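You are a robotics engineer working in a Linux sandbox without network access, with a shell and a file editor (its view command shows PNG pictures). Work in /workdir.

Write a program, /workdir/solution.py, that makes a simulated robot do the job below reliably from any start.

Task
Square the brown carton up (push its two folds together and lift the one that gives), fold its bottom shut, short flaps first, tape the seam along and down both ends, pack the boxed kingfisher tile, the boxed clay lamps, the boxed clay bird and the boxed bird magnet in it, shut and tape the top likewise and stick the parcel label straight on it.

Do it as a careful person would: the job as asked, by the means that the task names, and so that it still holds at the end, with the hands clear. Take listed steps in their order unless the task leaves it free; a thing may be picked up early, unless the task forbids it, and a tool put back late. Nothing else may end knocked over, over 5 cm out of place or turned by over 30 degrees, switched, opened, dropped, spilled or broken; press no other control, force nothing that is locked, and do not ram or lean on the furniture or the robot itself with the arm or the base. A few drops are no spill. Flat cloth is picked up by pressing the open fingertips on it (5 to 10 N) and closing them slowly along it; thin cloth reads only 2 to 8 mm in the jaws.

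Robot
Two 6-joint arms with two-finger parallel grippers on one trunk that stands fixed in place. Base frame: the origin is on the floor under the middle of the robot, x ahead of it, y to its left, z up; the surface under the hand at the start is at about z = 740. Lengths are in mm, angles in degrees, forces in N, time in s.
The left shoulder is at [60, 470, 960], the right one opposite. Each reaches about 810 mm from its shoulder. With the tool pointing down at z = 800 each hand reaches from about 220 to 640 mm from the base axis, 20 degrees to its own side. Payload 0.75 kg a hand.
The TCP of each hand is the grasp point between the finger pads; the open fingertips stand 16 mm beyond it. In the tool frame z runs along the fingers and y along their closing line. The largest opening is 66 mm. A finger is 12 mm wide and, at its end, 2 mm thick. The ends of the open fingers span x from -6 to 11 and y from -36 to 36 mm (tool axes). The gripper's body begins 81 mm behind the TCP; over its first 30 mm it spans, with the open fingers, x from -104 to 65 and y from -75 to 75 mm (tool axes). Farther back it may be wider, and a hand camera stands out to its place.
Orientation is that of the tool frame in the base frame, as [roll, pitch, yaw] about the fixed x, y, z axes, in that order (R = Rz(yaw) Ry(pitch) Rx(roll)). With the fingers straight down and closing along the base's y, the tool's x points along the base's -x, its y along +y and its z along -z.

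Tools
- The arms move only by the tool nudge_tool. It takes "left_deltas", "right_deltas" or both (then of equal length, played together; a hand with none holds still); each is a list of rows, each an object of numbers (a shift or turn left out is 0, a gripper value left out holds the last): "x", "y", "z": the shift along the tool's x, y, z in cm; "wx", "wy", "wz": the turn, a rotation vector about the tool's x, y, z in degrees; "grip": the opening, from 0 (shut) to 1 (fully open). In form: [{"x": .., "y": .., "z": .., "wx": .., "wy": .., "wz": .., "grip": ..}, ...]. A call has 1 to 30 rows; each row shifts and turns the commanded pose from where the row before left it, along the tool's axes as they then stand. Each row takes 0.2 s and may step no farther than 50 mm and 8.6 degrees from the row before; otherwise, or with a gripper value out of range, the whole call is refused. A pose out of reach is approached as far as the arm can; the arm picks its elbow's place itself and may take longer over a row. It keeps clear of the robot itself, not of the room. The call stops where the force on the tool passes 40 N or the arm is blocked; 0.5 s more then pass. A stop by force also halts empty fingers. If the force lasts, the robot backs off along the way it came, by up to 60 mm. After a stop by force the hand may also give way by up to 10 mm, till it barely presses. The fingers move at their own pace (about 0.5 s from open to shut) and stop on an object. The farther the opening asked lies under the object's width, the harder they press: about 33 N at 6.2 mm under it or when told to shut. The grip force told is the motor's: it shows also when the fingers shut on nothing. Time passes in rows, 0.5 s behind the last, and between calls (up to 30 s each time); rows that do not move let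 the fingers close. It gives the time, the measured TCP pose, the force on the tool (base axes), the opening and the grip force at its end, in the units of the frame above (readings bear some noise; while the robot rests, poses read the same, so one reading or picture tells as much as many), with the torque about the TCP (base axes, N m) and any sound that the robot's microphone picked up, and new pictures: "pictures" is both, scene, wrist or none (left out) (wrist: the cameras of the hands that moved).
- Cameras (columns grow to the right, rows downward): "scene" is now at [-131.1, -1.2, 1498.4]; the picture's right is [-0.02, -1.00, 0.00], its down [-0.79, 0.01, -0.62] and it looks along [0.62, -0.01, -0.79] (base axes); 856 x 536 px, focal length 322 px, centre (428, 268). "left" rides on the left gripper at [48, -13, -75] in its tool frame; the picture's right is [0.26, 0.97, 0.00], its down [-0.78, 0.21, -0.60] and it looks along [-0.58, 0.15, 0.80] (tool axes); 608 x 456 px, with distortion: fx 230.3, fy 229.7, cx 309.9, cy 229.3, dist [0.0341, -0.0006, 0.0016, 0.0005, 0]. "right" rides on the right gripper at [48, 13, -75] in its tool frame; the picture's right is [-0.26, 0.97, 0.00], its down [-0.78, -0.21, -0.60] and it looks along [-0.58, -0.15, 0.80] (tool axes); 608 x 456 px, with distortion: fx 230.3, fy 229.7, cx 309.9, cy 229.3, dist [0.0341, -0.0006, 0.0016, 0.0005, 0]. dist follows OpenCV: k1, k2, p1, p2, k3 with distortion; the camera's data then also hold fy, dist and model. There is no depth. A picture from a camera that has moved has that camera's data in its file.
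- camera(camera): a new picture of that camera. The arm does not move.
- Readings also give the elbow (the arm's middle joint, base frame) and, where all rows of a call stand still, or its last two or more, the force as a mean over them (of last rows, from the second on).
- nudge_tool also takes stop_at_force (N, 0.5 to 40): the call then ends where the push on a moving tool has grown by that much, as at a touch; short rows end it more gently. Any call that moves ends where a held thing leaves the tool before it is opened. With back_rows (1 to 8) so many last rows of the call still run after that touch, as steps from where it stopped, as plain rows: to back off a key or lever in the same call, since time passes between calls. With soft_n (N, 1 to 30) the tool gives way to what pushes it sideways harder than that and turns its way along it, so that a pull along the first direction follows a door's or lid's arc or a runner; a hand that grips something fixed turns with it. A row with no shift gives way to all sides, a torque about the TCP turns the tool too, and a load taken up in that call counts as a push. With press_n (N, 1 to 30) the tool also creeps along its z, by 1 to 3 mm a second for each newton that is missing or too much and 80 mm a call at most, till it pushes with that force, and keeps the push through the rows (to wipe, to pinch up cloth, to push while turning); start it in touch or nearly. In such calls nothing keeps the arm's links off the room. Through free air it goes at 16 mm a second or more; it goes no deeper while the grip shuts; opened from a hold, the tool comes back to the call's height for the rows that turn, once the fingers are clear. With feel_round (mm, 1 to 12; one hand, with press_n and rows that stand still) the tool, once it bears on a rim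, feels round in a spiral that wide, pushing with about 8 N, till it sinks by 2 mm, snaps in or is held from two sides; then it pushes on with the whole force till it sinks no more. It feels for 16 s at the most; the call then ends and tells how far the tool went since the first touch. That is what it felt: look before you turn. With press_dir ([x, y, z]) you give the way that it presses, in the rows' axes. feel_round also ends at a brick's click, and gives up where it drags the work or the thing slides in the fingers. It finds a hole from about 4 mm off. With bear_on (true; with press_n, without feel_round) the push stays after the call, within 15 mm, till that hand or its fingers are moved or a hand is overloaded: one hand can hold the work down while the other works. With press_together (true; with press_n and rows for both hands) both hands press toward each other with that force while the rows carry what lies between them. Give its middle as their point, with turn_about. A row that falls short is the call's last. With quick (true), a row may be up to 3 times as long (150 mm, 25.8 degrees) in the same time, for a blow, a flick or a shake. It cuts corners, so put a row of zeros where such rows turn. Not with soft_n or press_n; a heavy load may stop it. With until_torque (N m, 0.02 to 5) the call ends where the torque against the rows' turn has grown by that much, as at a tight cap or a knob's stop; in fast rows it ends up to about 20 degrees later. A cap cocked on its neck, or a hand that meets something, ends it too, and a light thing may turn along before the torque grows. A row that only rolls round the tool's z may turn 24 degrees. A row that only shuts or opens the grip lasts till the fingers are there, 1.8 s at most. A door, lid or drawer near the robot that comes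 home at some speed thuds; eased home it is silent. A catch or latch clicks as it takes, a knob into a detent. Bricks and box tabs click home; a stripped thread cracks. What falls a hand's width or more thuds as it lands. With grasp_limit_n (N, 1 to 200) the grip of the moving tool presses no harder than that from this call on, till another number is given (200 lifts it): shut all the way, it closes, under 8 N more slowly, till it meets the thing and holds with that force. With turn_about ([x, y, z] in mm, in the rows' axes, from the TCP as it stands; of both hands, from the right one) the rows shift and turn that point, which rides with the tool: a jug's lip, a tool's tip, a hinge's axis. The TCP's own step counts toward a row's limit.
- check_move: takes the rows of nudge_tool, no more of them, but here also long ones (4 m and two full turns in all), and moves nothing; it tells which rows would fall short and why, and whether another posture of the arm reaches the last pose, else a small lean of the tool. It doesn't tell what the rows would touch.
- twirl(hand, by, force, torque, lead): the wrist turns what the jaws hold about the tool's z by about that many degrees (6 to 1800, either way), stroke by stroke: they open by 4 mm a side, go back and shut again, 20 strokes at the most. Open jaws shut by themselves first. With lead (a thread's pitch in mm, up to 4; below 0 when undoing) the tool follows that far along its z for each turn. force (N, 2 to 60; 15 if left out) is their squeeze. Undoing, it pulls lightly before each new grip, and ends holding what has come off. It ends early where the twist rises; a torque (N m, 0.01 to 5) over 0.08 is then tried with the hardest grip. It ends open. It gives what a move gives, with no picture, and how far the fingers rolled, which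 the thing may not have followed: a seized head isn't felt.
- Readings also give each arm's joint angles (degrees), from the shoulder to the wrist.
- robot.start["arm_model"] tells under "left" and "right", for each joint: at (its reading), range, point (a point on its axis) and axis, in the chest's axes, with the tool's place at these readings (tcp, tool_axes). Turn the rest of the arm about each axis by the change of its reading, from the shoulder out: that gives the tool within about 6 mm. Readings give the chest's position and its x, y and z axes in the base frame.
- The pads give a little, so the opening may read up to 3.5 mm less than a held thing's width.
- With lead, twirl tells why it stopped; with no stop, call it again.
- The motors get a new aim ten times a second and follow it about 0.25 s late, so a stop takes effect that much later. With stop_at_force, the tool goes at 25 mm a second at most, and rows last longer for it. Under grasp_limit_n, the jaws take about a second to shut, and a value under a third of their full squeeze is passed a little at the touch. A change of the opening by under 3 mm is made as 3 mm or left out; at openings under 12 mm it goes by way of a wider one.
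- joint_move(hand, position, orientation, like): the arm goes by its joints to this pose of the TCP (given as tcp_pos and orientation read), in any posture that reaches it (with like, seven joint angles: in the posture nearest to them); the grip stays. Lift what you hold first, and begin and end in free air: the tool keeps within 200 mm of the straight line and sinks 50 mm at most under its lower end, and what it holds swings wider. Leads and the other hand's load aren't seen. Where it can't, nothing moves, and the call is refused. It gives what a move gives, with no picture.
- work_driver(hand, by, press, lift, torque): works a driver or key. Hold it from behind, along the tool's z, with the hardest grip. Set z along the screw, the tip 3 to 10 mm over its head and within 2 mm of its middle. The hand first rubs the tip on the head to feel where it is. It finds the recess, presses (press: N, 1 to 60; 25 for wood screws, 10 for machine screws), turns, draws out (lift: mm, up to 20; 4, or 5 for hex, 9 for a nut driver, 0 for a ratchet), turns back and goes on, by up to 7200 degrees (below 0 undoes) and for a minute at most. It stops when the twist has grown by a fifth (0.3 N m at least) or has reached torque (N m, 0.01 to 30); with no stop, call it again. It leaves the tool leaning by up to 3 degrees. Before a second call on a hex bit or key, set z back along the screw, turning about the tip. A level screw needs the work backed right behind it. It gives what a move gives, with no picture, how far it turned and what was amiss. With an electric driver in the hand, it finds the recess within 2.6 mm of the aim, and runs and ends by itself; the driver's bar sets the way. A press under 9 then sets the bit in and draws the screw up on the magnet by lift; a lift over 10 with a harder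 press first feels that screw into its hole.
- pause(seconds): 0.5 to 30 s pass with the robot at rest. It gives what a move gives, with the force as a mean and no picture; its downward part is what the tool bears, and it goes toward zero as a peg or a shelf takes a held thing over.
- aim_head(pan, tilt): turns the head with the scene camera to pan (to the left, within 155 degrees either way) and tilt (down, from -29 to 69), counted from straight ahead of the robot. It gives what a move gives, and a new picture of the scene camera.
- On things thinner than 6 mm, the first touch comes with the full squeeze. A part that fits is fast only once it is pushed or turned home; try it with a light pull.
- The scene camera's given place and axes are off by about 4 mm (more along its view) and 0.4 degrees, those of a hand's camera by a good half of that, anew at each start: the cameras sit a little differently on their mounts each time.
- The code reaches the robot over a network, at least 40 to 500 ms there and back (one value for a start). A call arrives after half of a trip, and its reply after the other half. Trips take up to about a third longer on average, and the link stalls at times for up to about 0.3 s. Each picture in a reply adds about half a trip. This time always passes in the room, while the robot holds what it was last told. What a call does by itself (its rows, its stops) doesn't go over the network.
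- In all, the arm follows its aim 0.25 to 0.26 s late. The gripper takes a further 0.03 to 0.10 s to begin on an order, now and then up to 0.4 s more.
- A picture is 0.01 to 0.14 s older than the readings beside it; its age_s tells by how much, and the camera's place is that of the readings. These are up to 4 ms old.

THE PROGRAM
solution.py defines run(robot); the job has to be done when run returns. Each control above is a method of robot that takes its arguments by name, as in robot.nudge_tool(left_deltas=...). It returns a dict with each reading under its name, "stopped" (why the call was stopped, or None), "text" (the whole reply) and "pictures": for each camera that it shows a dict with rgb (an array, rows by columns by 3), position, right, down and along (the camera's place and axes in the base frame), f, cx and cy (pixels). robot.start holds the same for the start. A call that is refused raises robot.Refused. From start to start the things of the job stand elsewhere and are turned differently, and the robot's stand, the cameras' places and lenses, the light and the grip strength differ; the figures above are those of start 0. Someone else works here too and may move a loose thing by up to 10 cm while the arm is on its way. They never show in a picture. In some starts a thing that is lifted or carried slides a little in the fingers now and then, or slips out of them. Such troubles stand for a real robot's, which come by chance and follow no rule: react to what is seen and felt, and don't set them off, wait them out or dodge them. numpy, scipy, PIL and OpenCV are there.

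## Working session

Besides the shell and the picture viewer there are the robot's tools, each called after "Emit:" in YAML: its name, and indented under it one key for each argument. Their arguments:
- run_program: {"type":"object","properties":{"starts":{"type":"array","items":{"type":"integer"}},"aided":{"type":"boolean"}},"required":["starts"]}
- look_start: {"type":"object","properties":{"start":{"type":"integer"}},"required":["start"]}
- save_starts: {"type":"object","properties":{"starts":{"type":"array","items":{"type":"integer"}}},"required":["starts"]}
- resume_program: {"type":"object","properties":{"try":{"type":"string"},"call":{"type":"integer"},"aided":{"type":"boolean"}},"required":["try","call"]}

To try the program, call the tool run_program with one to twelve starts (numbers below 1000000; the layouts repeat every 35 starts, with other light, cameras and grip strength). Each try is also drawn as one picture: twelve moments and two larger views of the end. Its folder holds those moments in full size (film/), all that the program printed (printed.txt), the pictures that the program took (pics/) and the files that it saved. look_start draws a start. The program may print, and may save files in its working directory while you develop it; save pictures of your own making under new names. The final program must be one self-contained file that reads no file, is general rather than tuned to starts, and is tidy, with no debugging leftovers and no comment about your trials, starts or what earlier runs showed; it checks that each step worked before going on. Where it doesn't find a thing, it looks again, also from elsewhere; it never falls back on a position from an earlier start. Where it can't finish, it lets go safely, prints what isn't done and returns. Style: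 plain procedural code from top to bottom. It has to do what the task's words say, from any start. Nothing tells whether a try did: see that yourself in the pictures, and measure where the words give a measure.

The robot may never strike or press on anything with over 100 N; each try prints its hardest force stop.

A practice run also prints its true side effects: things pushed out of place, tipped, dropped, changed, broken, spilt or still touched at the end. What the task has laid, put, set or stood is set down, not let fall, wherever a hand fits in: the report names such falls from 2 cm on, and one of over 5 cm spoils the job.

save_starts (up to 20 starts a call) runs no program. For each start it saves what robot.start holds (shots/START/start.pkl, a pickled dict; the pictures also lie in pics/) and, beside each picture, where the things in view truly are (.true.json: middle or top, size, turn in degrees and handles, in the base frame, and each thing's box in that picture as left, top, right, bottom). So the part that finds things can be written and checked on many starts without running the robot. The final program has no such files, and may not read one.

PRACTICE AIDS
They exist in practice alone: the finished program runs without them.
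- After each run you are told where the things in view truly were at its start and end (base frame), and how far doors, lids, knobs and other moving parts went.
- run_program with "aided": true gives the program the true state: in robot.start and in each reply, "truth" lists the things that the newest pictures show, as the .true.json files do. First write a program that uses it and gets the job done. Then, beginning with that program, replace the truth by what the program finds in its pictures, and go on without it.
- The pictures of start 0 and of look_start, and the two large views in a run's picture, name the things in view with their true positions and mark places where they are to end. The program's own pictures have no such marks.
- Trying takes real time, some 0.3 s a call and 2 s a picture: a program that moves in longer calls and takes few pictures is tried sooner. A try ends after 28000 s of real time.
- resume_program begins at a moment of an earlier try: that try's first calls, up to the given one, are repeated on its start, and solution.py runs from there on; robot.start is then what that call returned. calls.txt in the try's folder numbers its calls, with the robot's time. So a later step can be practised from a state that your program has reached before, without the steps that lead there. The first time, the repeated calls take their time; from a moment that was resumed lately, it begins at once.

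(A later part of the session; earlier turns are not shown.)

```bash
cd /workdir && sed -n 361,704p src/e_steps.py
```

```text
        return way

    carry_clasped(stations, [(sway, tilt) for tilt in ((28, 35, 42, 48) if first else (42, 48, 36, 54)) for sway in (0, -8, 8, -15, 15)])
    NOW.box = carton_state(goal[:2] + [7.75 * first, 0], -90, stance)
    find_carton()


# ---------------------------------------------------------------- the tape gun

def grip_gun(axes, middle):
    """Note how the gun lies in the right hand."""
    NOW.held = SimpleNamespace(axes=axes, middle=middle)
    ARM["right"].load_at, ARM["right"].push_at = middle + axes @ GUN_WEIGHT_AT, middle + axes @ GUN_ROLLER


def gun_pitch():
    """The angle by which the gun's head has sunk from the tool's x toward its z."""
    return azimuth(NOW.held.axes[[0, 2], 0])


def pivot_gun_to(pitch):
    """Note that the gun has turned between the pads."""
    change = rot_y(gun_pitch() - pitch)
    grip_gun(change @ NOW.held.axes, change @ NOW.held.middle)


def gun_at(point, axes, own):
    return at(point, axes @ NOW.held.axes.T, NOW.held.middle + NOW.held.axes @ own)


def gun_over_board(up):
    return gun_at(NOW.gun.middle + Z * up - X * min(up, 50) * 0.2, rot_z(NOW.gun.az), np.zeros(3))


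def gun_way_round():
    """Poses that lead the gun from over its place to where it hangs beside the carton."""
    level = rot_y(-49) @ np.diag([1, -1, -1.0])
    return [(np.array(place, float), rot_z(az) @ rot_y(dip) @ level.T)
            for place, az, dip in ((np.r_[NOW.gun.middle[:2] - [38, 17], 1000], -10, 40), ([400, -250, 1060], -80, 50), ([440, -230, 1090], -148, 75))]


def hanging(rise):
    """The right arm's joint angles with the gun hanging and the fingers rising by an angle."""
    return posture("right", (np.array([490, -220, 1110.0]), tool(rot_z(30) @ X * cos(rise) + Z * sin(rise), x=-Z)))


def take_gun():
    """Take the gun by its handle, and let it swing in a light grip till it stands square to the fingers."""
    arm, axes = ARM["right"], rot_y(-47) @ np.diag([1, -1, -1.0])
    grip_gun(axes, -axes @ GUN_GRIP)
    arm.push_at = np.zeros(3)

    def hover():
        high = [q for q in inverse("right", gun_over_board(120)) if q[4] > 0]
        if not high:
            raise Failed("the gun is out of reach")
        if np.linalg.norm(aim("right")[0] - gun_over_board(55)[0]) > 25:
            travel(right=high[0], grip={"right": 42})
        go(right=gun_over_board(55))

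    close_in(hover, find_gun)
    go(right=[gun_over_board(35), gun_over_board(0)], speed=45)
    settle("right", own=np.zeros(3), within=1.5)
    jaws(right=0)
    if not 17 < opening("right") < 28:
        raise Failed("the right hand missed the gun")
    arm.load = GUN_WEIGHT
    go(right=shifted("right", Z * 70), speed=50)
    pivot_gun_to(49)
    go(right=[shifted("right", Z * 70)] + gun_way_round())
    rise = 12
    swing(right=hanging(rise))
    for _ in range(4):
        jaws(8, right=0)
        call("pause", seconds=2)
        jaws(right=0)
        pivot_gun_to(22 - rise if rise == 12 else 3)
        find_held_gun()
        if gun_pitch() < 6:
            break
        rise = min(rise + gun_pitch() - 2, 45)
        swing(right=hanging(rise))


def return_gun():
    """Let the gun swing back to how it was taken, and lay it where it lay."""
    swing(right=hanging(0))
    jaws(8, right=0)
    swing(right=hanging(-30))
    go(right=forward("right", hanging(-72)), spin=25)
    jaws(right=0)
    pivot_gun_to(49)
    go(right=gun_way_round()[::-1] + [gun_over_board(120)])
    find_held_gun()
    go(right=gun_over_board(25))
    ARM["right"].load = 1.5
    go(right=gun_over_board(-1), speed=40)
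    jaws(right=42)
    ARM["right"].load = 0.0
    go(right=[shifted("right", Z * 50 - X * 15), shifted("right", Z * 160 - X * 30)])


def hold_flaps():
    """Press both long flaps down with the open left fingers, toward the near end of the seam."""
    def route(tilt):
        top, e, _ = lid()
        return [at(top - e * 55 + Z * up, leaning(-e, tilt)) for up in (90, 55, 25, 0)]

    def hover():
        _, first, tilt = roomiest("left", (35, 45, 28), route, 10)
        travel(left=first, grip={"left": 66})
        return tilt

    ARM["left"].push_at = TIP
    poses = route(close_in(hover, find_carton, 10))
    go(left=poses[:2])
    go(left=poses[2], speed=40)
    go(left=poses[3], speed=30, push={"left": -Z * 15})
    NOW.box.flaps[:] = 90


def lay_tape():
    """Roll the tape up one end, along the seam and down the other end, and cut it."""
    top, e, m = lid()
    wall = LONG + 13.75

    def roller(along, up, lean):
        """The gun with its roller so far along the seam and over the top, its handle leaning forward."""
        return gun_at(top - e * along + Z * up, turn(m * -lean) @ np.column_stack([-Z, e, -m]), GUN_ROLLER)

    def roll(*places, push=(0, 0), **options):
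        go(right=[roller(*place) for place in places], push={"right": -e * push[0] + Z * push[1]}, **options)

    roll((-wall - 50, 60, -15), (-wall - 50, 20, -15), (-wall - 12, -45, -30), speed=100)
    settle("right", own=ARM["right"].push_at)
    for push in (6, 13):
        roll((-wall, -45, -30), push=(push, 0), speed=30, rest=3)
    for up in (-24, -2):
        roll((-wall, up, -30), push=(10, 2), speed=25)
    roll((-wall - 2, 0, -30), speed=25)
    roll((-wall, 16, -30), (-100, 20, -20), speed=40)
    roll((-100, 12, -15), push=(0, -7), speed=40)
    roll((-10, 12, -15), push=(0, -7), speed=40)

    aside = leaning(rot_z(35) @ m, 40, -90)
    go(left=shifted("left", Z * 30), push={"left": 0 * Z}, speed=60)
    ARM["left"].push_at = own = finger_back("left")
    go(left=[at(top + m * 85 - e * 50 + Z * 40, aside, own), at(top + m * 55 + Z * 12, aside, own)], grip={"left": 0})
    go(left=at(top + m * 55, aside, own), push={"left": -Z * 14}, speed=40)

    roll((103, 12, -15), push=(0, -7), speed=40)
    roll((103, 18, -15), speed=40)
    roll((wall, 16, 20), (wall + 8, -3, 55), speed=60)
    roll((wall, -3, 55), push=(-9, 0), speed=30, rest=3)
    for up in (-25, -48):
        roll((wall, up, 55), push=(-9, -2), speed=25)
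    roll((wall + 1, -48, 55), speed=25)
    roll(*[(wall + 1 + max(0, 24.5 * cos(lean) - 10.5 * sin(lean) - 12), -48, lean) for lean in (45, 36, 28, 20)], speed=25, spin=20)
    roll((wall + 40, -40, 30), (wall + 50, 50, 10), (0, 70, 0), speed=90)
    go(left=shifted("left", Z * 30), push={"left": 0 * Z}, speed=60)
    go(left=shifted("left", Z * 40 + m * 50 + Y * 60))


def tape_seam():
    shift_carton(tape_place(), -33)
    hold_flaps()
    take_gun()
    find_carton(movable=())
    lay_tape()
    return_gun()
    find_carton()


# ---------------------------------------------------------------- the goods

def plan_setting(name, grip):
    """How to set a good into the carton with a grip (fingertips and tool axes, in the good's axes); None if out of reach."""
    size, (along, across), (top, e, m) = GOODS[name].size, GOODS[name].place, lid()
    walls, options = dotted(carton_faces(NOW.box)), []
    for flip, roll, pitch in itertools.product((90, -90), (0, 7, 13), (0, 8, -8, 16, -16)):
        axes = turn(m * -roll * np.sign(along)) @ turn(e * pitch) @ rot_z(NOW.box.az + flip)
        middle = np.r_[(top + e * along + m * across)[:2], TABLE + (7 if along else 3.5) + 2 + np.abs(axes[2]) @ size / 2]
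        rest = at(middle + axes @ grip[0], axes @ grip[1])
        options.append((min(hand_clearance(rest, size[1] + 7, walls), 6) - (roll + abs(pitch)) / 8, rest, middle, axes))
    for _, rest, middle, axes in sorted(options, key=lambda item: -item[0])[:8]:
        poses = [(rest[0] + axes[:, 2] * rise, rest[1]) for rise in (175, 60, 0)]
        spare, first = room("left", poses)
        if spare > 6:
            return SimpleNamespace(poses=poses, first=first, middle=np.r_[middle[:2], TABLE + (7 if along else 3.5) + size[2] / 2], az=azimuth(axes[:, 0]))
    return None


def taking(good, grip):
    """The poses over a good and at it."""
    return [at(good.middle + rot_z(good.az) @ grip[0] + Z * up, rot_z(good.az) @ grip[1]) for up in (140, 50, 0)]


def plan_taking(name):
    """The grip for a good, the opening to take it with and the joint angles to begin at."""
    good, (_, width, height), options = NOW.goods[name], GOODS[name].size, []
    others, carton = loose_points(name), dotted(carton_faces(NOW.box), 10)
    for flip, tilt, shift, depth, spare in itertools.product((0, 180), (0, 14, -14, 28, -28), (0, 10, -10), (min(height - 9, 20), 12), (20, 10)):
        grip = np.array([shift, 0, height / 2 - depth]), rot_z(flip) @ rot_y(tilt) @ np.diag([-1, 1, -1.0])
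        pose, wide = taking(good, grip)[2], min(66, width + spare)
        if margin(posture("left", pose)) > 6:
            clear = min([hand_clearance(pose, wide, others), 4] + [hand_clearance((pose[0] + Z * up, pose[1]), wide, carton) - 4 for up in (0, 40, 80)])
            merit = clear * 2 - abs(tilt) / 4 - abs(shift) / 6 + depth / 3 + (wide - width) / 3
            options.append((merit, grip, wide, clear))
    for _, grip, wide, clear in sorted(options, key=lambda item: -item[0]):
        spare, first = room("left", taking(good, grip))
        if spare > 5 and plan_setting(name, grip):
            log("take", name, "clear %.0f" % clear)  # DEV
            return grip, wide, first
    raise Failed("the " + name + " is out of reach")


def take_good(name):
    """Lift a good. Gives the grip on it."""
    def hover():
        grip, wide, first = plan_taking(name)
        travel(left=first, grip={"left": wide})
        go(left=taking(NOW.goods[name], grip)[1])
        return grip

    ARM["left"].push_at = np.zeros(3)
    grip = close_in(hover, lambda: find_good(name))
    poses = taking(NOW.goods[name], grip)
    go(left=(poses[2][0] + Z * (GOODS[name].size[2] / 2 - grip[0][2] + 8), poses[2][1]), speed=80)
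    settle("left")
    go(left=poses[2], speed=30)
    if miss("left")[2] > 5:
        raise Failed("a finger landed on the " + name)
    settle("left")
    jaws(12, left=0)
    if abs(opening("left") - GOODS[name].size[1] + 1.5) > 5:
        raise Failed("the left hand missed the " + name)
    NOW.carried = name
    go(left=poses[0], speed=110)
    return grip


def pack(name):
    """Take a good, see how it lies in the fingers, and set it down in the carton."""
    def hover():
        plan = plan_setting(name, grip)
        if plan is None:
            raise Failed("the " + name + " cannot be set into the carton")
        travel(left=plan.first)
        return plan

    def find():
        moved = find_carton(movable=["right"])
        grip[:], slid = find_held_good(name, grip)
        return max(moved, slid)

    travel(right=lookout("right", lid()[0], (330, 300, 1090)), grip={"right": 66})
    grip = list(take_good(name))
    close_in(hover, find, 12)
    plan = hover()
    go(left=plan.poses[1], speed=100)
    settle("left")
    go(left=plan.poses[2], speed=40)
    jaws(left=GOODS[name].size[1] + 7)
    NOW.carried = None
    go(left=plan.poses[1::-1], speed=100)
    NOW.goods[name] = SimpleNamespace(middle=plan.middle, az=plan.az)
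    check_packed(name)
    del NOW.goods[name]


# ---------------------------------------------------------------- the label

def take_label():
    """Pinch the end that the feeder holds out and draw the label off."""
    ARM["right"].push_at = TIP

    def route(option):
        along = rot_z(NOW.label.az) @ X
        tip, rotation = NOW.label.middle - along * 38, tool(along * cos(option[0]) - Z * sin(option[0]), y=option[1] * Z)
        return [at(tip - along * back + Z * up, rotation) for back, up in ((50, 110), (45, 0), (0, 0), (110, 30), (110, 170))]

    def hover():
        poses, first, NOW.pinch = roomiest("right", [(pitch, side) for pitch in (30, 38, 45, 52, 60) for side in (-1, 1)], route, 14)
        if np.abs(first - ARM["right"].q).max() > 3:
            travel(right=first, grip={"right": 8 + 38 * sin(NOW.pinch[0])})
        go(right=poses[1])

    close_in(hover, find_label)
    poses = route(NOW.pinch)
    go(right=poses[1])
    settle("right")
    go(right=poses[2], speed=40)
    settle("right")
    jaws(20, right=0)
    go(right=poses[3], speed=45)
    go(right=poses[4])


def stick_label():
    """Lay the label lengthwise on the near half of the top, far end first, and press it on."""
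    def place():
        top, e, m = lid()
        return top - m * 32, e

    def laying(pitch):
        middle, e = place()
        rotation = tool(-e * cos(pitch) - Z * sin(pitch), y=NOW.pinch[1] * Z)
        arc = [(pitch + 12, 45)] + [(a, 0) for a in np.linspace(pitch + 12, 0, 4)]
        poses = [at(middle - e * (57 - 99 * cos(a)) + Z * (max(99 * sin(a) + 3, 3 + 14 * sin(pitch)) + up), rotation) for a, up in arc]
        return poses + [at(middle + e * back + Z * up, rotation) for back, up in ((52, 6), (85, 6), (130, 60))]

    def dab(along, up):
        middle, e = place()
        return at(middle - e * along + Z * up, leaning(-e, 30))

    def press(along):
        go(left=[dab(along, 14)], push={"left": 0 * Z}, speed=80, rest=0)
        go(left=dab(along, 0), push={"left": -Z * 7}, speed=30, rest=4)

    def release():
        go(left=shifted("left", Z * 14), push={"left": 0 * Z}, speed=60, rest=0)

    def hover():
        _, first, pitch = roomiest("right", (30, 38, 45), laying, 10)
        travel(room("left", [dab(110, 90), dab(43, 0)])[1], first, grip={"left": 46})
        return pitch

    ARM["left"].push_at = TIP
    poses = laying(close_in(hover, lambda: find_carton(movable=["left"]), 10))
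    go(right=poses[0])
    settle("right")
    find_held_label()
    go(right=poses[1:5], speed=45)
    press(43)
    release()
    press(12)
    jaws(right=8)
    go(right=poses[5:7], speed=30)
    go(right=poses[7])
    for along in (-16, -44):
        release()
        press(along)
    release()
    go(left=dab(110, 90))
```

```bash
cd /workdir && cat src/c_scene.py src/d2_find.py
```

```text
# ---------------------------------------------------------------- the things

LONG, WIDE, FLAP = 106.75, 76.75, 76.0  # from the carton's middle to its walls' middle planes; a flap's length
STANCES = {"sleeve": (True, 78.5, 0), "bottom up": (False, 126.5, 0),  # lying, height of the middle, angle of the far flaps
           "on its side": (True, 78.5, 90), "upright": (False, 52.25, 90)}
GUN_GRIP, GUN_ROLLER = np.array([-38, -17, -9.0]), np.array([141.5, -50.5, 0])  # gun axes: x to its head, z up as it lies
GUN_WEIGHT, GUN_WEIGHT_AT = 3.8, np.array([15, -7, 0.0])
BOARD = TABLE + 12
GOODS = {"kingfisher tile": SimpleNamespace(size=(85, 54, 26), colour="teal", place=(-60, 0)),  # place: along and across the carton
         "clay lamps": SimpleNamespace(size=(96, 50, 30), colour="red", place=(62, 0)),
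         "clay bird": SimpleNamespace(size=(62, 42, 36), colour="yellow", place=(0, -36)),
         "bird magnet": SimpleNamespace(size=(58, 46, 22), colour="white", place=(0, 36))}


def carton_state(place, az, stance, shear=90.0):
    """The carton over a place. Its long side e heads to az; flaps: right, left, far, near, 90 when shut."""
    return SimpleNamespace(middle=np.r_[place[:2], TABLE], az=az, stance=stance, shear=shear, flaps=np.zeros(4))


def sleeve():
    """Of the lying carton: the middle of the wall on the table, the way to its right and the way from the robot."""
    e = rot_z(NOW.box.az) @ X
    return NOW.box.middle, e, cross(Z, e)


def lid():
    """Of the standing carton: the middle of its shut top, the way along the seam and the way across."""
    middle, e, m = sleeve()
    return middle + Z * (STANCES[NOW.box.stance][1] + 52.25), e, m


def carton_faces(box):
    """The corners of the four walls, the four near flaps and the four far flaps."""
    lying, height, far = STANCES[box.stance]
    side = 2 * WIDE * np.array([cos(box.shear), sin(box.shear), 0])
    a = -X * LONG - (Y * WIDE if lying else side / 2)
    b = a + 2 * X * LONG
    walls, flaps = [], [[], []]
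    for k, (p, q) in enumerate(((b, b + side), (a + side, a), (b + side, a + side), (a, b))):
        along, hinge = unit(q - p), 46.5 if k < 2 else 50.5
        walls.append([p - Z * hinge, q - Z * hinge, q + Z * hinge, p + Z * hinge])
        for found, end, angle in zip(flaps, (Z, -Z), (box.flaps[k], far)):
            base, reach = [p + along * 3 + end * hinge, q - along * 3 + end * hinge], FLAP * (end * cos(angle) + cross(Z, along) * sin(angle))
            found.append(base + [base[1] + reach, base[0] + reach])
    return np.array(walls + flaps[0] + flaps[1]) @ (rot_z(box.az) @ turn(X * 90 * lying)).T + box.middle + Z * height


def good_faces(name, good):
    """The corners of a good's top and of its four sides."""
    ring = np.array([[1, 1], [-1, 1], [-1, -1], [1, -1], [1, 1]])
    faces = [[[*p, 1] for p in ring[:4]]] + [[[*p, -1], [*q, -1], [*q, 1], [*p, 1]] for p, q in zip(ring, ring[1:])]
    return np.array(faces) * np.array(GOODS[name].size) / 2 @ rot_z(good.az).T + good.middle


def oblong(x0, x1, y0, y1, z):
    return np.array([[x0, y0, z], [x1, y0, z], [x1, y1, z], [x0, y1, z]], float)


def disc(x, y, z, radius):
    return np.array([[x + radius * cos(a), y + radius * sin(a), z] for a in range(0, 360, 18)])


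def dotted(faces, step=7):
    """Points all over four-cornered faces."""
    points = []
    for a, b, _, d in faces:
        u, v = [np.linspace(0, 1, 2 + int(np.linalg.norm(corner - a) / step)) for corner in (b, d)]
        points.append((a + u[:, None, None] * (b - a) + v[:, None] * (d - a)).reshape(-1, 3))
    return np.vstack(points)


def loose_points(but=None):
    """Points all over the gun, the feeder and the goods on the table."""
    gun = np.vstack([disc(39, 7.5, 28, radius) for radius in (20, 40, 55)] + [disc(143.5, -52.5, 25, 14), dotted([oblong(-151, -22, -27, -7, 15)])])
    feeder = dotted([oblong(-25, 86, -59, 59, 0), oblong(-57, -25, -38, 38, 0)], 12)
    return np.vstack([thing.middle + points @ rot_z(thing.az).T for thing, points in ((NOW.gun, gun), (NOW.label, feeder))]
                     + [dotted(good_faces(name, good)) for name, good in NOW.goods.items() if name != but])


def obstacles():
    """Blocks to keep clear of: the low things on the table, the leaflet behind the carton's first place, the carton."""
    axes = rot_z(NOW.box.az)
    corners = carton_faces(NOW.box).reshape(-1, 3) @ axes
    low, high = corners.min(0), corners.max(0) + Z * 30 * (NOW.carried is not None)
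    return [(np.array([0, 0, TABLE]), np.eye(3), np.array([2000, 2000, 95])),
            (np.r_[NOW.origin + [400, -75], TABLE], np.eye(3), np.array([200, 320, 270])),
            (axes @ (low + high) / 2, axes, (high - low) / 2)]


def work_place():
    """A free place between the boards, where the flat carton lay, that both hands reach well."""
    x, y = NOW.origin
    return np.array([max(x - 115, 355), np.clip(20, y - 150, y + 15)])


def roll_place():
    """Where the low hands pass between the things on either side."""
    return np.array([max(NOW.origin[0] - 92, 360), NOW.origin[1] - 8])


def pack_place():
    """As far from the goods as the left hand reaches."""
    return np.array([work_place()[0], np.clip(0, NOW.origin[1] - 150, NOW.origin[1] - 5)])


def tape_place():
    return np.array([385, np.clip(0, NOW.origin[1] - 151, NOW.origin[1])])


# ---------------------------------------------------------------- the things' shapes

def good_shape(name):
    """A box whose top shows a picture on white and a name on the box's colour."""
    (length, width, height), colour = np.array(GOODS[name].size) / 2, GOODS[name].colour
    tops = [oblong(-length, -0.08 * length, -width, width, height), oblong(-0.08 * length, length, -width, width, height)]
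    return shape(tops + list(good_faces(name, SimpleNamespace(middle=0 * Z, az=0))[1:]), ["white", colour] + [colour] * 4, 4)


def gun_shape():
    """The ends of the roll, of its hub and of the roller, and the handle."""
    ends = [disc(x, y, side * z, radius) for side in (1, -1) for x, y, z, radius in ((39, 7.5, 24, 55), (39, 7.5, 25, 37), (143.5, -52.5, 25, 14))]
    low, high = oblong(-151, -22, -26, -8, -15), oblong(-151, -22, -26, -8, 15)
    handle = [low, high] + [[low[k - 1], low[k], high[k], high[k - 1]] for k in range(4)]
    return shape(ends + handle, ["orange", "blue", ""] * 2 + ["blue"] * 6, 5)


def label_shape():
    return shape([oblong(-57, 57, -38, 38, 0)], "white", 4)


def feeder_shape():
    """The label and the top of its feeder."""
    return shape([oblong(-57, 57, -38, 38, 0), oblong(-25, 86, -59, 59, -0.6)], ["white", "grey"], 4)


def carton_shape(box):
    if box.shear < 10:
        return shape([oblong(-102, 42, -126.5, 126.5, 7), oblong(48, 252, -126.5, 126.5, 10.5), oblong(-105, 255, -50, 50, 11)], "card", 9)
    return shape((carton_faces(box) - box.middle) @ rot_z(box.az), "card", 9)


# ---------------------------------------------------------------- finding the things

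def worth(match):
    """One figure for how well a shape matched: about 0.6 where it lies, 0.3 elsewhere."""
    return match[1] @ [1, 0.25]


def pose_of(thing):
    return thing.middle, rot_z(thing.az)


def note(thing, pose):
    """Give a thing its new place. Tells how far it has moved."""
    turned, shift = wrap(azimuth(pose[1][:, 0]) - thing.az), np.linalg.norm(pose[0] - thing.middle)
    thing.middle, thing.az = pose[0], thing.az + turned
    return max(shift, 1.5 * abs(turned))


def seek(views, model, thing, swing, reach=130):
    """Match a shape near a thing's last place, or farther off if it fits clearly better there."""
    near = fit(views, model, pose_of(thing), 20, 15)
    far = fit(views, model, pose_of(thing), reach, swing) if worth(near) < 0.62 else near
    return far if worth(far) > worth(near) + 0.07 else near


def lookout(hand, point, place):
    """Joint angles at which a hand, from a place on its own side, looks at a point."""
    place = place * np.array([1, -MIRROR[hand], 1]) + Y * np.clip(point[1], -100, 200)
    postures = [posture(hand, (place, tool(point - place, x=rot_z(az) @ X) @ rot_y(12))) for az in range(0, 360, 30)]
    return max(postures, key=lambda q: -99 if q is None else min(margin(q), q[4], 30) - np.abs(q - ARM[hand].q).sum() / 50)


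def look_from_aside(hands, point, number=0):
    """Take hands out of the scene camera's way, open them and look at a point with all their cameras."""
    place = ((330, 300, 1090), (480, 330, 1060), (300, 170, 1150))[number % 3]
    travel(**{hand: lookout(hand, point, place) for hand in hands}, grip={hand: 66 for hand in hands})
    return look("scene", *hands)


def refind(thing, model, swing, hands, movable, least=0.42):
    """Look for a thing again, from elsewhere too if it doesn't show and hands may move. Tells how far it has moved."""
    NOW.views = look("scene", *hands)
    match = seek(NOW.views, model, thing, swing)
    for number in range(3 * bool(movable)):
        if worth(match) < least:
            NOW.views = look_from_aside(movable, thing.middle, number)
            match = seek(NOW.views, model, thing, swing, 130 + 80 * number)
    report(thing, match)  # DEV
    if worth(match) < least and movable:
        raise Failed("a thing was not found")
    return note(thing, match[0]) if worth(match) >= least else 0


def discover(views, model, guess, az, swing):
    """Find a thing within a wide part of the table by the scene view, then closely by the views nearest to it."""
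    thing = SimpleNamespace(middle=np.array(guess, float), az=az)
    pose, _ = fit(views[-1:], model, pose_of(thing), 240, swing)
    near = [view for view in views[:-1] if np.all(np.abs(project(view, pose[0]) - view.middle) < view.middle - 40)]
    match = fit(sorted(near, key=lambda view: np.linalg.norm(view.eye - pose[0]))[:6] + views[-1:], model, pose, 8, 6)
    report(thing, match)  # DEV
    if worth(match) > 0.4:
        note(thing, match[0])
    else:
        refind(thing, model, swing, (), HANDS)
    return thing


def find_all(views):
    """The carton lies ahead, the goods to its left, the gun and the label to its right."""
    views = [digest(view) for view in views]
    NOW.origin, NOW.box = np.array([450, 100]), carton_state([450, 100], -90, "sleeve", 2)
    note(NOW.box, pose_of(discover(views, carton_shape(NOW.box), NOW.box.middle, -90, 30)))
    x, y = NOW.origin = NOW.box.middle[:2]
    NOW.gun = discover(views, gun_shape(), [x, y - 350, BOARD + 29], 0, 45)
    NOW.label = discover(views, feeder_shape(), [x, y - 480, BOARD + 75], 0, 45)
    NOW.goods = {name: discover(views, good_shape(name), [x, y + 290, BOARD + good.size[2] / 2], 0, 180) for name, good in GOODS.items()}


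def find_gun():
    return refind(NOW.gun, gun_shape(), 60, ["right"], ["right"])


def find_label():
    return refind(NOW.label, feeder_shape(), 60, ["right"], ["right"])


def find_good(name):
    return refind(NOW.goods[name], good_shape(name), 180, ["left"], ["left"])


def find_flat():
    return refind(NOW.box, carton_shape(NOW.box), 30, HANDS, HANDS)


def match_shear(box, shears, reach):
    """Find the carton's place together with the angle at which its walls stand, first among given angles."""
    pose = pose_of(box)
    for fine in (False, True):
        matches = []
        for box.shear in shears:
            matches.append(fit(NOW.views, carton_shape(box), pose, reach, reach / 2.5))
        best = np.argmax([worth(match) for match in matches])
        box.shear, pose = shears[best], matches[best][0]
        shears, reach = box.shear + (shears[1] - shears[0]) * np.linspace(-0.5, 0.5, 5), 8
    report(box, matches[best])  # DEV
    note(box, pose)
    return worth(matches[best])


def find_sleeve():
    """Find the lying, squared carton. Tells how far the flap to be pinched has moved."""
    before, NOW.views = flap_grip(), look("scene", *HANDS)
    if match_shear(NOW.box, np.arange(50, 115, 12), 35) < 0.4:
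        raise Failed("the squared carton was not found")
    return np.linalg.norm(flap_grip() - before)


def find_stood():
    """Find the carton just stood up, whose walls may not be square yet."""
    NOW.views = look_from_aside(HANDS, lid()[0])
    if match_shear(NOW.box, np.arange(74, 107, 8), 70) < 0.42:
        raise Failed("the carton does not stand")


def match_flap(views, box, k):
    """Set a flap to the angle at which its edges show best."""
    angles, found, before = np.arange(max(box.flaps[k] - 55, -95), min(box.flaps[k] + 50, 88 if k > 1 else 135), 1.5), [], box.flaps[k]
    for box.flaps[k] in angles:
        faces, total = carton_faces(box), 0
        points, along = outline(faces[4 + k], 7)
        for view in views:
            seen = in_sight(view.eye, points, faces) & (outside(points, (faces[4 + k, :2].mean(0), rot_z(box.az), 110 * np.eye(3)[int(k < 2)])) > 25)
            if seen.any():
                blur = 1.5 * view.focal[0] / np.linalg.norm(faces[4 + k, 2] - view.eye)
                total += edge_support(view, points[seen], along[seen], np.zeros((1, 3)), blur).sum()
        found.append(total)
    box.flaps[k] = angles[np.argmax(np.array(found) - np.abs(angles - before) / 10)]


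def find_carton(movable=HANDS):
    return refind(NOW.box, carton_shape(NOW.box), 45, HANDS, movable)


def find_flaps(*numbers):
    """Find the carton, and the angles of the flaps that were just bent."""
    box = NOW.box
    find_carton()
    for k in numbers:
        match_flap(NOW.views, box, k)
    note(box, fit(NOW.views, carton_shape(box), pose_of(box), 6, 4)[0])
    report(box)  # DEV


def in_hand(hand, model, axes, middle, reach, swing):
    """Match a held thing, which may have slid and turned between the pads: its axes and middle in the tool's frame."""
    p, rotation = where(hand)
    plane = rotation[:, [2, 0, 1]]
    match = fit(NOW.views, model, (p + rotation @ middle, rotation @ axes), reach, swing, plane)
    match = fit(NOW.views, model, match[0], 4, 3, match[0][1])
    match = fit(NOW.views, model, match[0], 4, 3, plane)
    return rotation.T @ match[0][1], rotation.T @ (match[0][0] - p), worth(match)


def find_held_gun():
    NOW.views = look("scene", *HANDS)
    axes, middle, found = in_hand("right", gun_shape(), NOW.held.axes, NOW.held.middle, 30, 50)
    if found < 0.3 or opening("right") < 15:
        raise Failed("the gun has left the hand")
    grip_gun(axes, middle)
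    report_gun(found)  # DEV


def find_held_good(name, grip):
    """The grip on a good as the newest views show it, and how far it has slid."""
    if abs(opening("left") - GOODS[name].size[1] + 1.5) > 5:
        raise Failed("the " + name + " has left the hand")
    axes, middle, found = in_hand("left", good_shape(name), grip[1].T, TIP - grip[1].T @ grip[0], 20, 30)
    seen = axes.T @ (TIP - middle), axes.T
    report_good(name, grip, seen, found)  # DEV
    return (seen, np.linalg.norm(seen[0] - grip[0])) if found > 0.35 else (grip, 0)


def check_packed(name):
    NOW.views = look("scene", "left")
    match = fit(NOW.views[1:], good_shape(name), pose_of(NOW.goods[name]), 25, 25)
    report(NOW.goods[name], match)  # DEV


def find_held_label():
    NOW.views = look("scene", *HANDS)
    report_label()  # DEV
```

```bash
cd /workdir && cat dev/aided.py dev/h.py dev/rep.py dev/pic.py tmp/tips.py tmp/ed.py; cat solution.py
```

```text
exec(open('/workdir/dev/h.py').read());exec(open('/workdir/dev/rep.py').read())
import traceback
def s_survey(): find_all(survey())
def s_open(): open_carton(8.6)
def s_turn():
    shift_carton(roll_place(),-90);dump('tape',look_from_aside(HANDS,lid()[0]))
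STEPS=[('survey',s_survey),('open',s_open),('stand',lambda:stand_carton()),('foldB',lambda:fold_flaps()),('tapeB',lambda:tape_seam()),('unyawB',s_turn),
 ('roll1',lambda:roll_carton('on its side')),('roll2',lambda:roll_carton('upright')),('splay',lambda:(shift_carton(pack_place(),-90,.6),splay_flaps()))]+[('pack%d'%i,(lambda n:lambda:pack(n))(n)) for i,n in enumerate(GOODS)]+[
 ('foldT',lambda:fold_flaps()),('tapeT',lambda:tape_seam()),('unyawT',lambda:(shift_carton(work_place(),-90),dump('tape',look_from_aside(HANDS,lid()[0])))),('label',lambda:(take_label(),stick_label(),dump('end',look_from_aside(HANDS,lid()[0]))))]
def steps(first='survey',last='label'):
    N=[n for n,_ in STEPS]
    for n,f in STEPS[N.index(first):N.index(last)+1]:
        try: f()
        except Exception:
            print('FAILED in',n,'call',NOW.n);traceback.print_exc(limit=-4,file=sys.stdout);peek();return
        ck(n)
# dev harness: loads src/*.py into this namespace, logs calls, saves state for resume
import glob as _g, pickle, os, sys, time, copy
for _f in sorted(_g.glob('/workdir/src/*.py')): exec(compile(open(_f).read(),_f,'exec'))
np.set_printoptions(precision=1,suppress=True,linewidth=220)
_call=call;_play=play
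VERB=[False]
def _save():
    d={k:v for k,v in NOW.__dict__.items() if k not in('robot','views')}
    with open('states.pkl','ab') as f: pickle.dump((NOW.n,d,ARM),f)
def call(name,**k):
    r=_call(name,**k);NOW.n+=1
    for t in r.get('truth',[]) or []: NOW.T[t['name']]=dict(t,n=NOW.n)
    NOW.read.pop('truth',None)
    if 'out of reach' in r['text']: print('%3d'%NOW.n,'SHORT',[l for l in r['text'].split('\n') if 'out of reach' in l])
    if 'sound' in r['text'].lower() and VERB[0]: print([l for l in r['text'].split('\n') if 'sound' in l.lower()])
    if r.get('stopped'): print('%3d'%NOW.n,'STOPPED',r['stopped'][:150])
    if name!='nudge_tool': _save()
    return r
def play(paths,**k):
    ok=_play(paths,**k);_save()
    if VERB[0]: print('%3d'%NOW.n,' | '.join('%s tip %s miss %s F %s g %.1f'%(h[0],where(h,ARM[h].push_at),miss(h,ARM[h].push_at),force(h),opening(h)) for h in paths))
    return ok
_jaws=jaws
def jaws(*a,**k):
    _jaws(*a,**k);_save()
def begin(robot,resume=None):
    wake(robot);NOW.n=0;NOW.carried=None;NOW.T={t['name']:dict(t,n=0) for t in robot.start.get('truth',[]) or []}
    NOW.read.pop('truth',None);NOW.read.pop('arm_model',None)
    if resume:
        f=open('/workdir/runs/%s/states.pkl'%resume[0],'rb');got=None
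        try:
            while True:
                d=pickle.load(f)
                if d[0]==resume[1]: got=d
        except EOFError: pass
        NOW.__dict__.update(got[1]);ARM.update(got[2]);_save()
        for a in ARM.values(): a.__dict__.setdefault('adrift',False)
def ck(name=''):
    _save();print('%s:%d'%(name,NOW.n),end=' ');log('== CK',name,'t',NOW.read['time'])
def peek(cam='scene'):
    r=call('camera',camera=cam);T=r.get('truth',[]) or []
    sh=lambda n:n.replace('brown carton ','').replace(' bottom flap','B').replace(' top flap','T').replace('front','f').replace('back','b').replace('left','l').replace('right','r').replace(' wall','W')
    print('%3d'%NOW.n,'LOOK',cam[0],' '.join('%s=%g'%(sh(t['name']),t['now']) for t in sorted(T,key=lambda t:t['name']) if 'now' in t and abs(t['now'])>0.5),*['C %s yaw %g tilt %g'%(np.array(t['centre']).astype(int),t['yaw'],t['tilt']) for t in T if t['name']=='brown carton'])
    return r['pictures'][cam]
def known(st):
    off={1:([-.17,-.18,.33,.58,-.76,-2.51],[-.28,.16,-.02,.76,-.75,1.62]),7:([.23,-.41,.49,.01,-2.1,-2.93],[-.73,.25,-.22,1.34,-.15,-.79])}[st]
    for h,o in zip(HANDS,off): ARM[h].offset=np.array(o);rebase(h)
# dev reports: compare vision with truth (if aided), dump views for offline work
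import inspect
def log(*a):
    with open('log.txt','a') as f: print('%3d'%NOW.n,*a,file=f)
def dump(kind,V,**extra):
    out=[]
    for i,v in enumerate(V):
        f='v%03d_%d_%s.png'%(NOW.n,i,v.name);cv2.imwrite(f,v.rgb[:,:,::-1]);w=SimpleNamespace(**{k:x for k,x in vars(v).items() if k not in('hsv','free','layers')});w.rgb=f;out.append(w)
    with open('looks.pkl','ab') as f: pickle.dump(dict(n=NOW.n,kind=kind,views=out,truth=copy.deepcopy(NOW.T),prior=copy.deepcopy({k:getattr(NOW,k,None) for k in('box','gun','held','goods','label','origin','pinch')}),**extra),f)
def fresh(n):
    t=NOW.T.get(n);return t if t and t['n']>NOW.n-4 else None
def report(thing,match=None):
    st=[f.function for f in inspect.stack()[1:4]];who=[f for f in st if f.startswith(('find_','check_'))][0]
    if match is None:
        sh=lambda n:n[13:].replace(' bottom flap','B').replace(' top flap','T').replace('front','f').replace('back','b').replace('left','l').replace('right','r').replace(' wall','W')
        return log('   flaps',thing.flaps,' '.join('%s=%.0f'%(sh(n),t['now']) for n,t in sorted(NOW.T.items()) if 'now' in t and fresh(n) and abs(t['now'])>1.5 and n[13:] not in('back wall','right wall')))
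    (p,R),q=match;az=azimuth(R[:,0]);name=None
    if hasattr(thing,'stance'): name='brown carton'
    else:
        c=[(np.linalg.norm(np.array(t['centre'])-p),n) for n,t in NOW.T.items() if 'centre' in t and n.startswith(('boxed','blue tape','parcel')) or n=='brown carton']
        if c: name=min(c)[1]
    t=NOW.T.get(name);err=''
    if t:
        c=np.array(t['centre'],float)
        if getattr(thing,'stance','') in('bottom up','upright'): m=rot_z(t['yaw']+90)@X;c=min((c+s*m*WIDE for s in(1,-1)),key=lambda x:np.linalg.norm((x-p)[:2]))
        err='%s err %s %.1f tilt %.0f%s'%(name[-6:],(p-c)[:2],wrap(az-t['yaw'],90),t['tilt'],'' if fresh(name) else ' stale')
    log(who,getattr(thing,'stance',''),'sh%d'%thing.shear if hasattr(thing,'shear') else '','w %.2f (%.2f)'%(worth(match),q[0]),'at',p[:2].astype(int),'%.0f'%az,'moved',(p-thing.middle)[:2].round().astype(int),'%.0f'%wrap(az-thing.az),err)
    if who!='find_all': dump(who,NOW.views,thing=copy.deepcopy(thing),match=match)
def report_gun(found):
    s='';T=fresh('blue tape gun')
    if T:
        p,R=where('right');w=R.T@(np.array(T['centre'])-np.array(T['handles'][0]));s='true %.1f'%azimuth(w[[0,2]])
    log('held gun w %.2f pitch %.1f'%(found,gun_pitch()),s,'grip',-NOW.held.axes.T@NOW.held.middle,'g',opening('right'));dump('held gun',NOW.views)
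def report_good(name,grip,seen,found):
    log('held',name,'w %.2f'%found,'slid',seen[0]-grip[0],turn_of(grip[1].T@seen[1]),'g',opening('left'));dump('held good',NOW.views,name=name,grip=list(grip))
def report_label():
    t=fresh('parcel label');p,R=where('right');log('held label',t and (R.T@(np.array(t['centre'])-p),t['yaw'],t['tilt']),'g',opening('right'));dump('held label',NOW.views)
_find_all=find_all
def find_all(views):
    dump('survey',views);log('calib px %.2f n %d'%(NOW.calibration[0],len(NOW.calibration[1])),[NOW.error[h][6:] for h in HANDS]);NOW.calibration=None;_find_all(views)
# usage: pic.py run n:cam[:crop] ...   -> tmp/a.png (dumped views nearest to call n)
import sys,glob,cv2,numpy as np
run=sys.argv[1];ims=[]
for a in sys.argv[2:]:
    if ':' not in a: run=a;continue
    n,cam,*c=a.split(':');F=glob.glob('/workdir/runs/%s/v*_%s.png'%(run,{'s':'scene','l':'left','r':'right'}[cam]))
    f=min(F,key=lambda f:abs(int(f.split('/v')[-1].split('_')[0])-int(n)));im=cv2.imread(f)
    if cam=='s':
        x0,y0,w=map(int,c[0].split(',')) if c else (210,100,440);im=im[y0:y0+w*3//4,x0:x0+w]
    im=cv2.resize(im,(440,330),interpolation=cv2.INTER_AREA if im.shape[1]>440 else cv2.INTER_CUBIC);cv2.putText(im,f.split('/')[-1][1:4],(4,18),0,.6,(255,0,255),2);ims.append(im)
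k=min(3,len(ims));ims+=[0*ims[0]]*(-len(ims)%k)
cv2.imwrite('/workdir/tmp/a.png',np.vstack([np.hstack(ims[i:i+k]) for i in range(0,len(ims),k)]))
import sys,pickle
exec(open('/workdir/dev/h.py').read())
f=open('/workdir/runs/%s/states.pkl'%sys.argv[1],'rb');a,b=int(sys.argv[2]),int(sys.argv[3]);S={}
try:
  while True: n,d,A=pickle.load(f);S[n]=d,A
except EOFError: pass
np.set_printoptions(precision=0);last=None
for n in range(a,b+1):
    if n not in S: continue
    NOW.__dict__.update(S[n][0]);ARM.update(S[n][1])
    s=' | '.join('%s %s F%s g%.0f'%(h[0],where(h,ARM[h].push_at),force(h),opening(h)) for h in HANDS if len(sys.argv)<5 or h[0] in sys.argv[4])
    k=s.split('F')[0]+s.split('|')[-1].split('F')[0]
    if k!=last: print(n,s.replace('.','').replace('  ',' '))
    last=k
def sub(f,pairs):
    f='/workdir/'+f;s=open(f).read()
    for a,b in pairs:
        assert s.count(a)==1,(f,a,s.count(a))
        s=s.replace(a,b)
    open(f,'w').write(s)
def between(f,a,b):
    s=open('/workdir/'+f).read();i=s.index(a);return s[i:s.index(b,i)]
exec(open('/workdir/dev/aided.py').read())
def run(robot):
    begin(robot);steps('survey','label')
```

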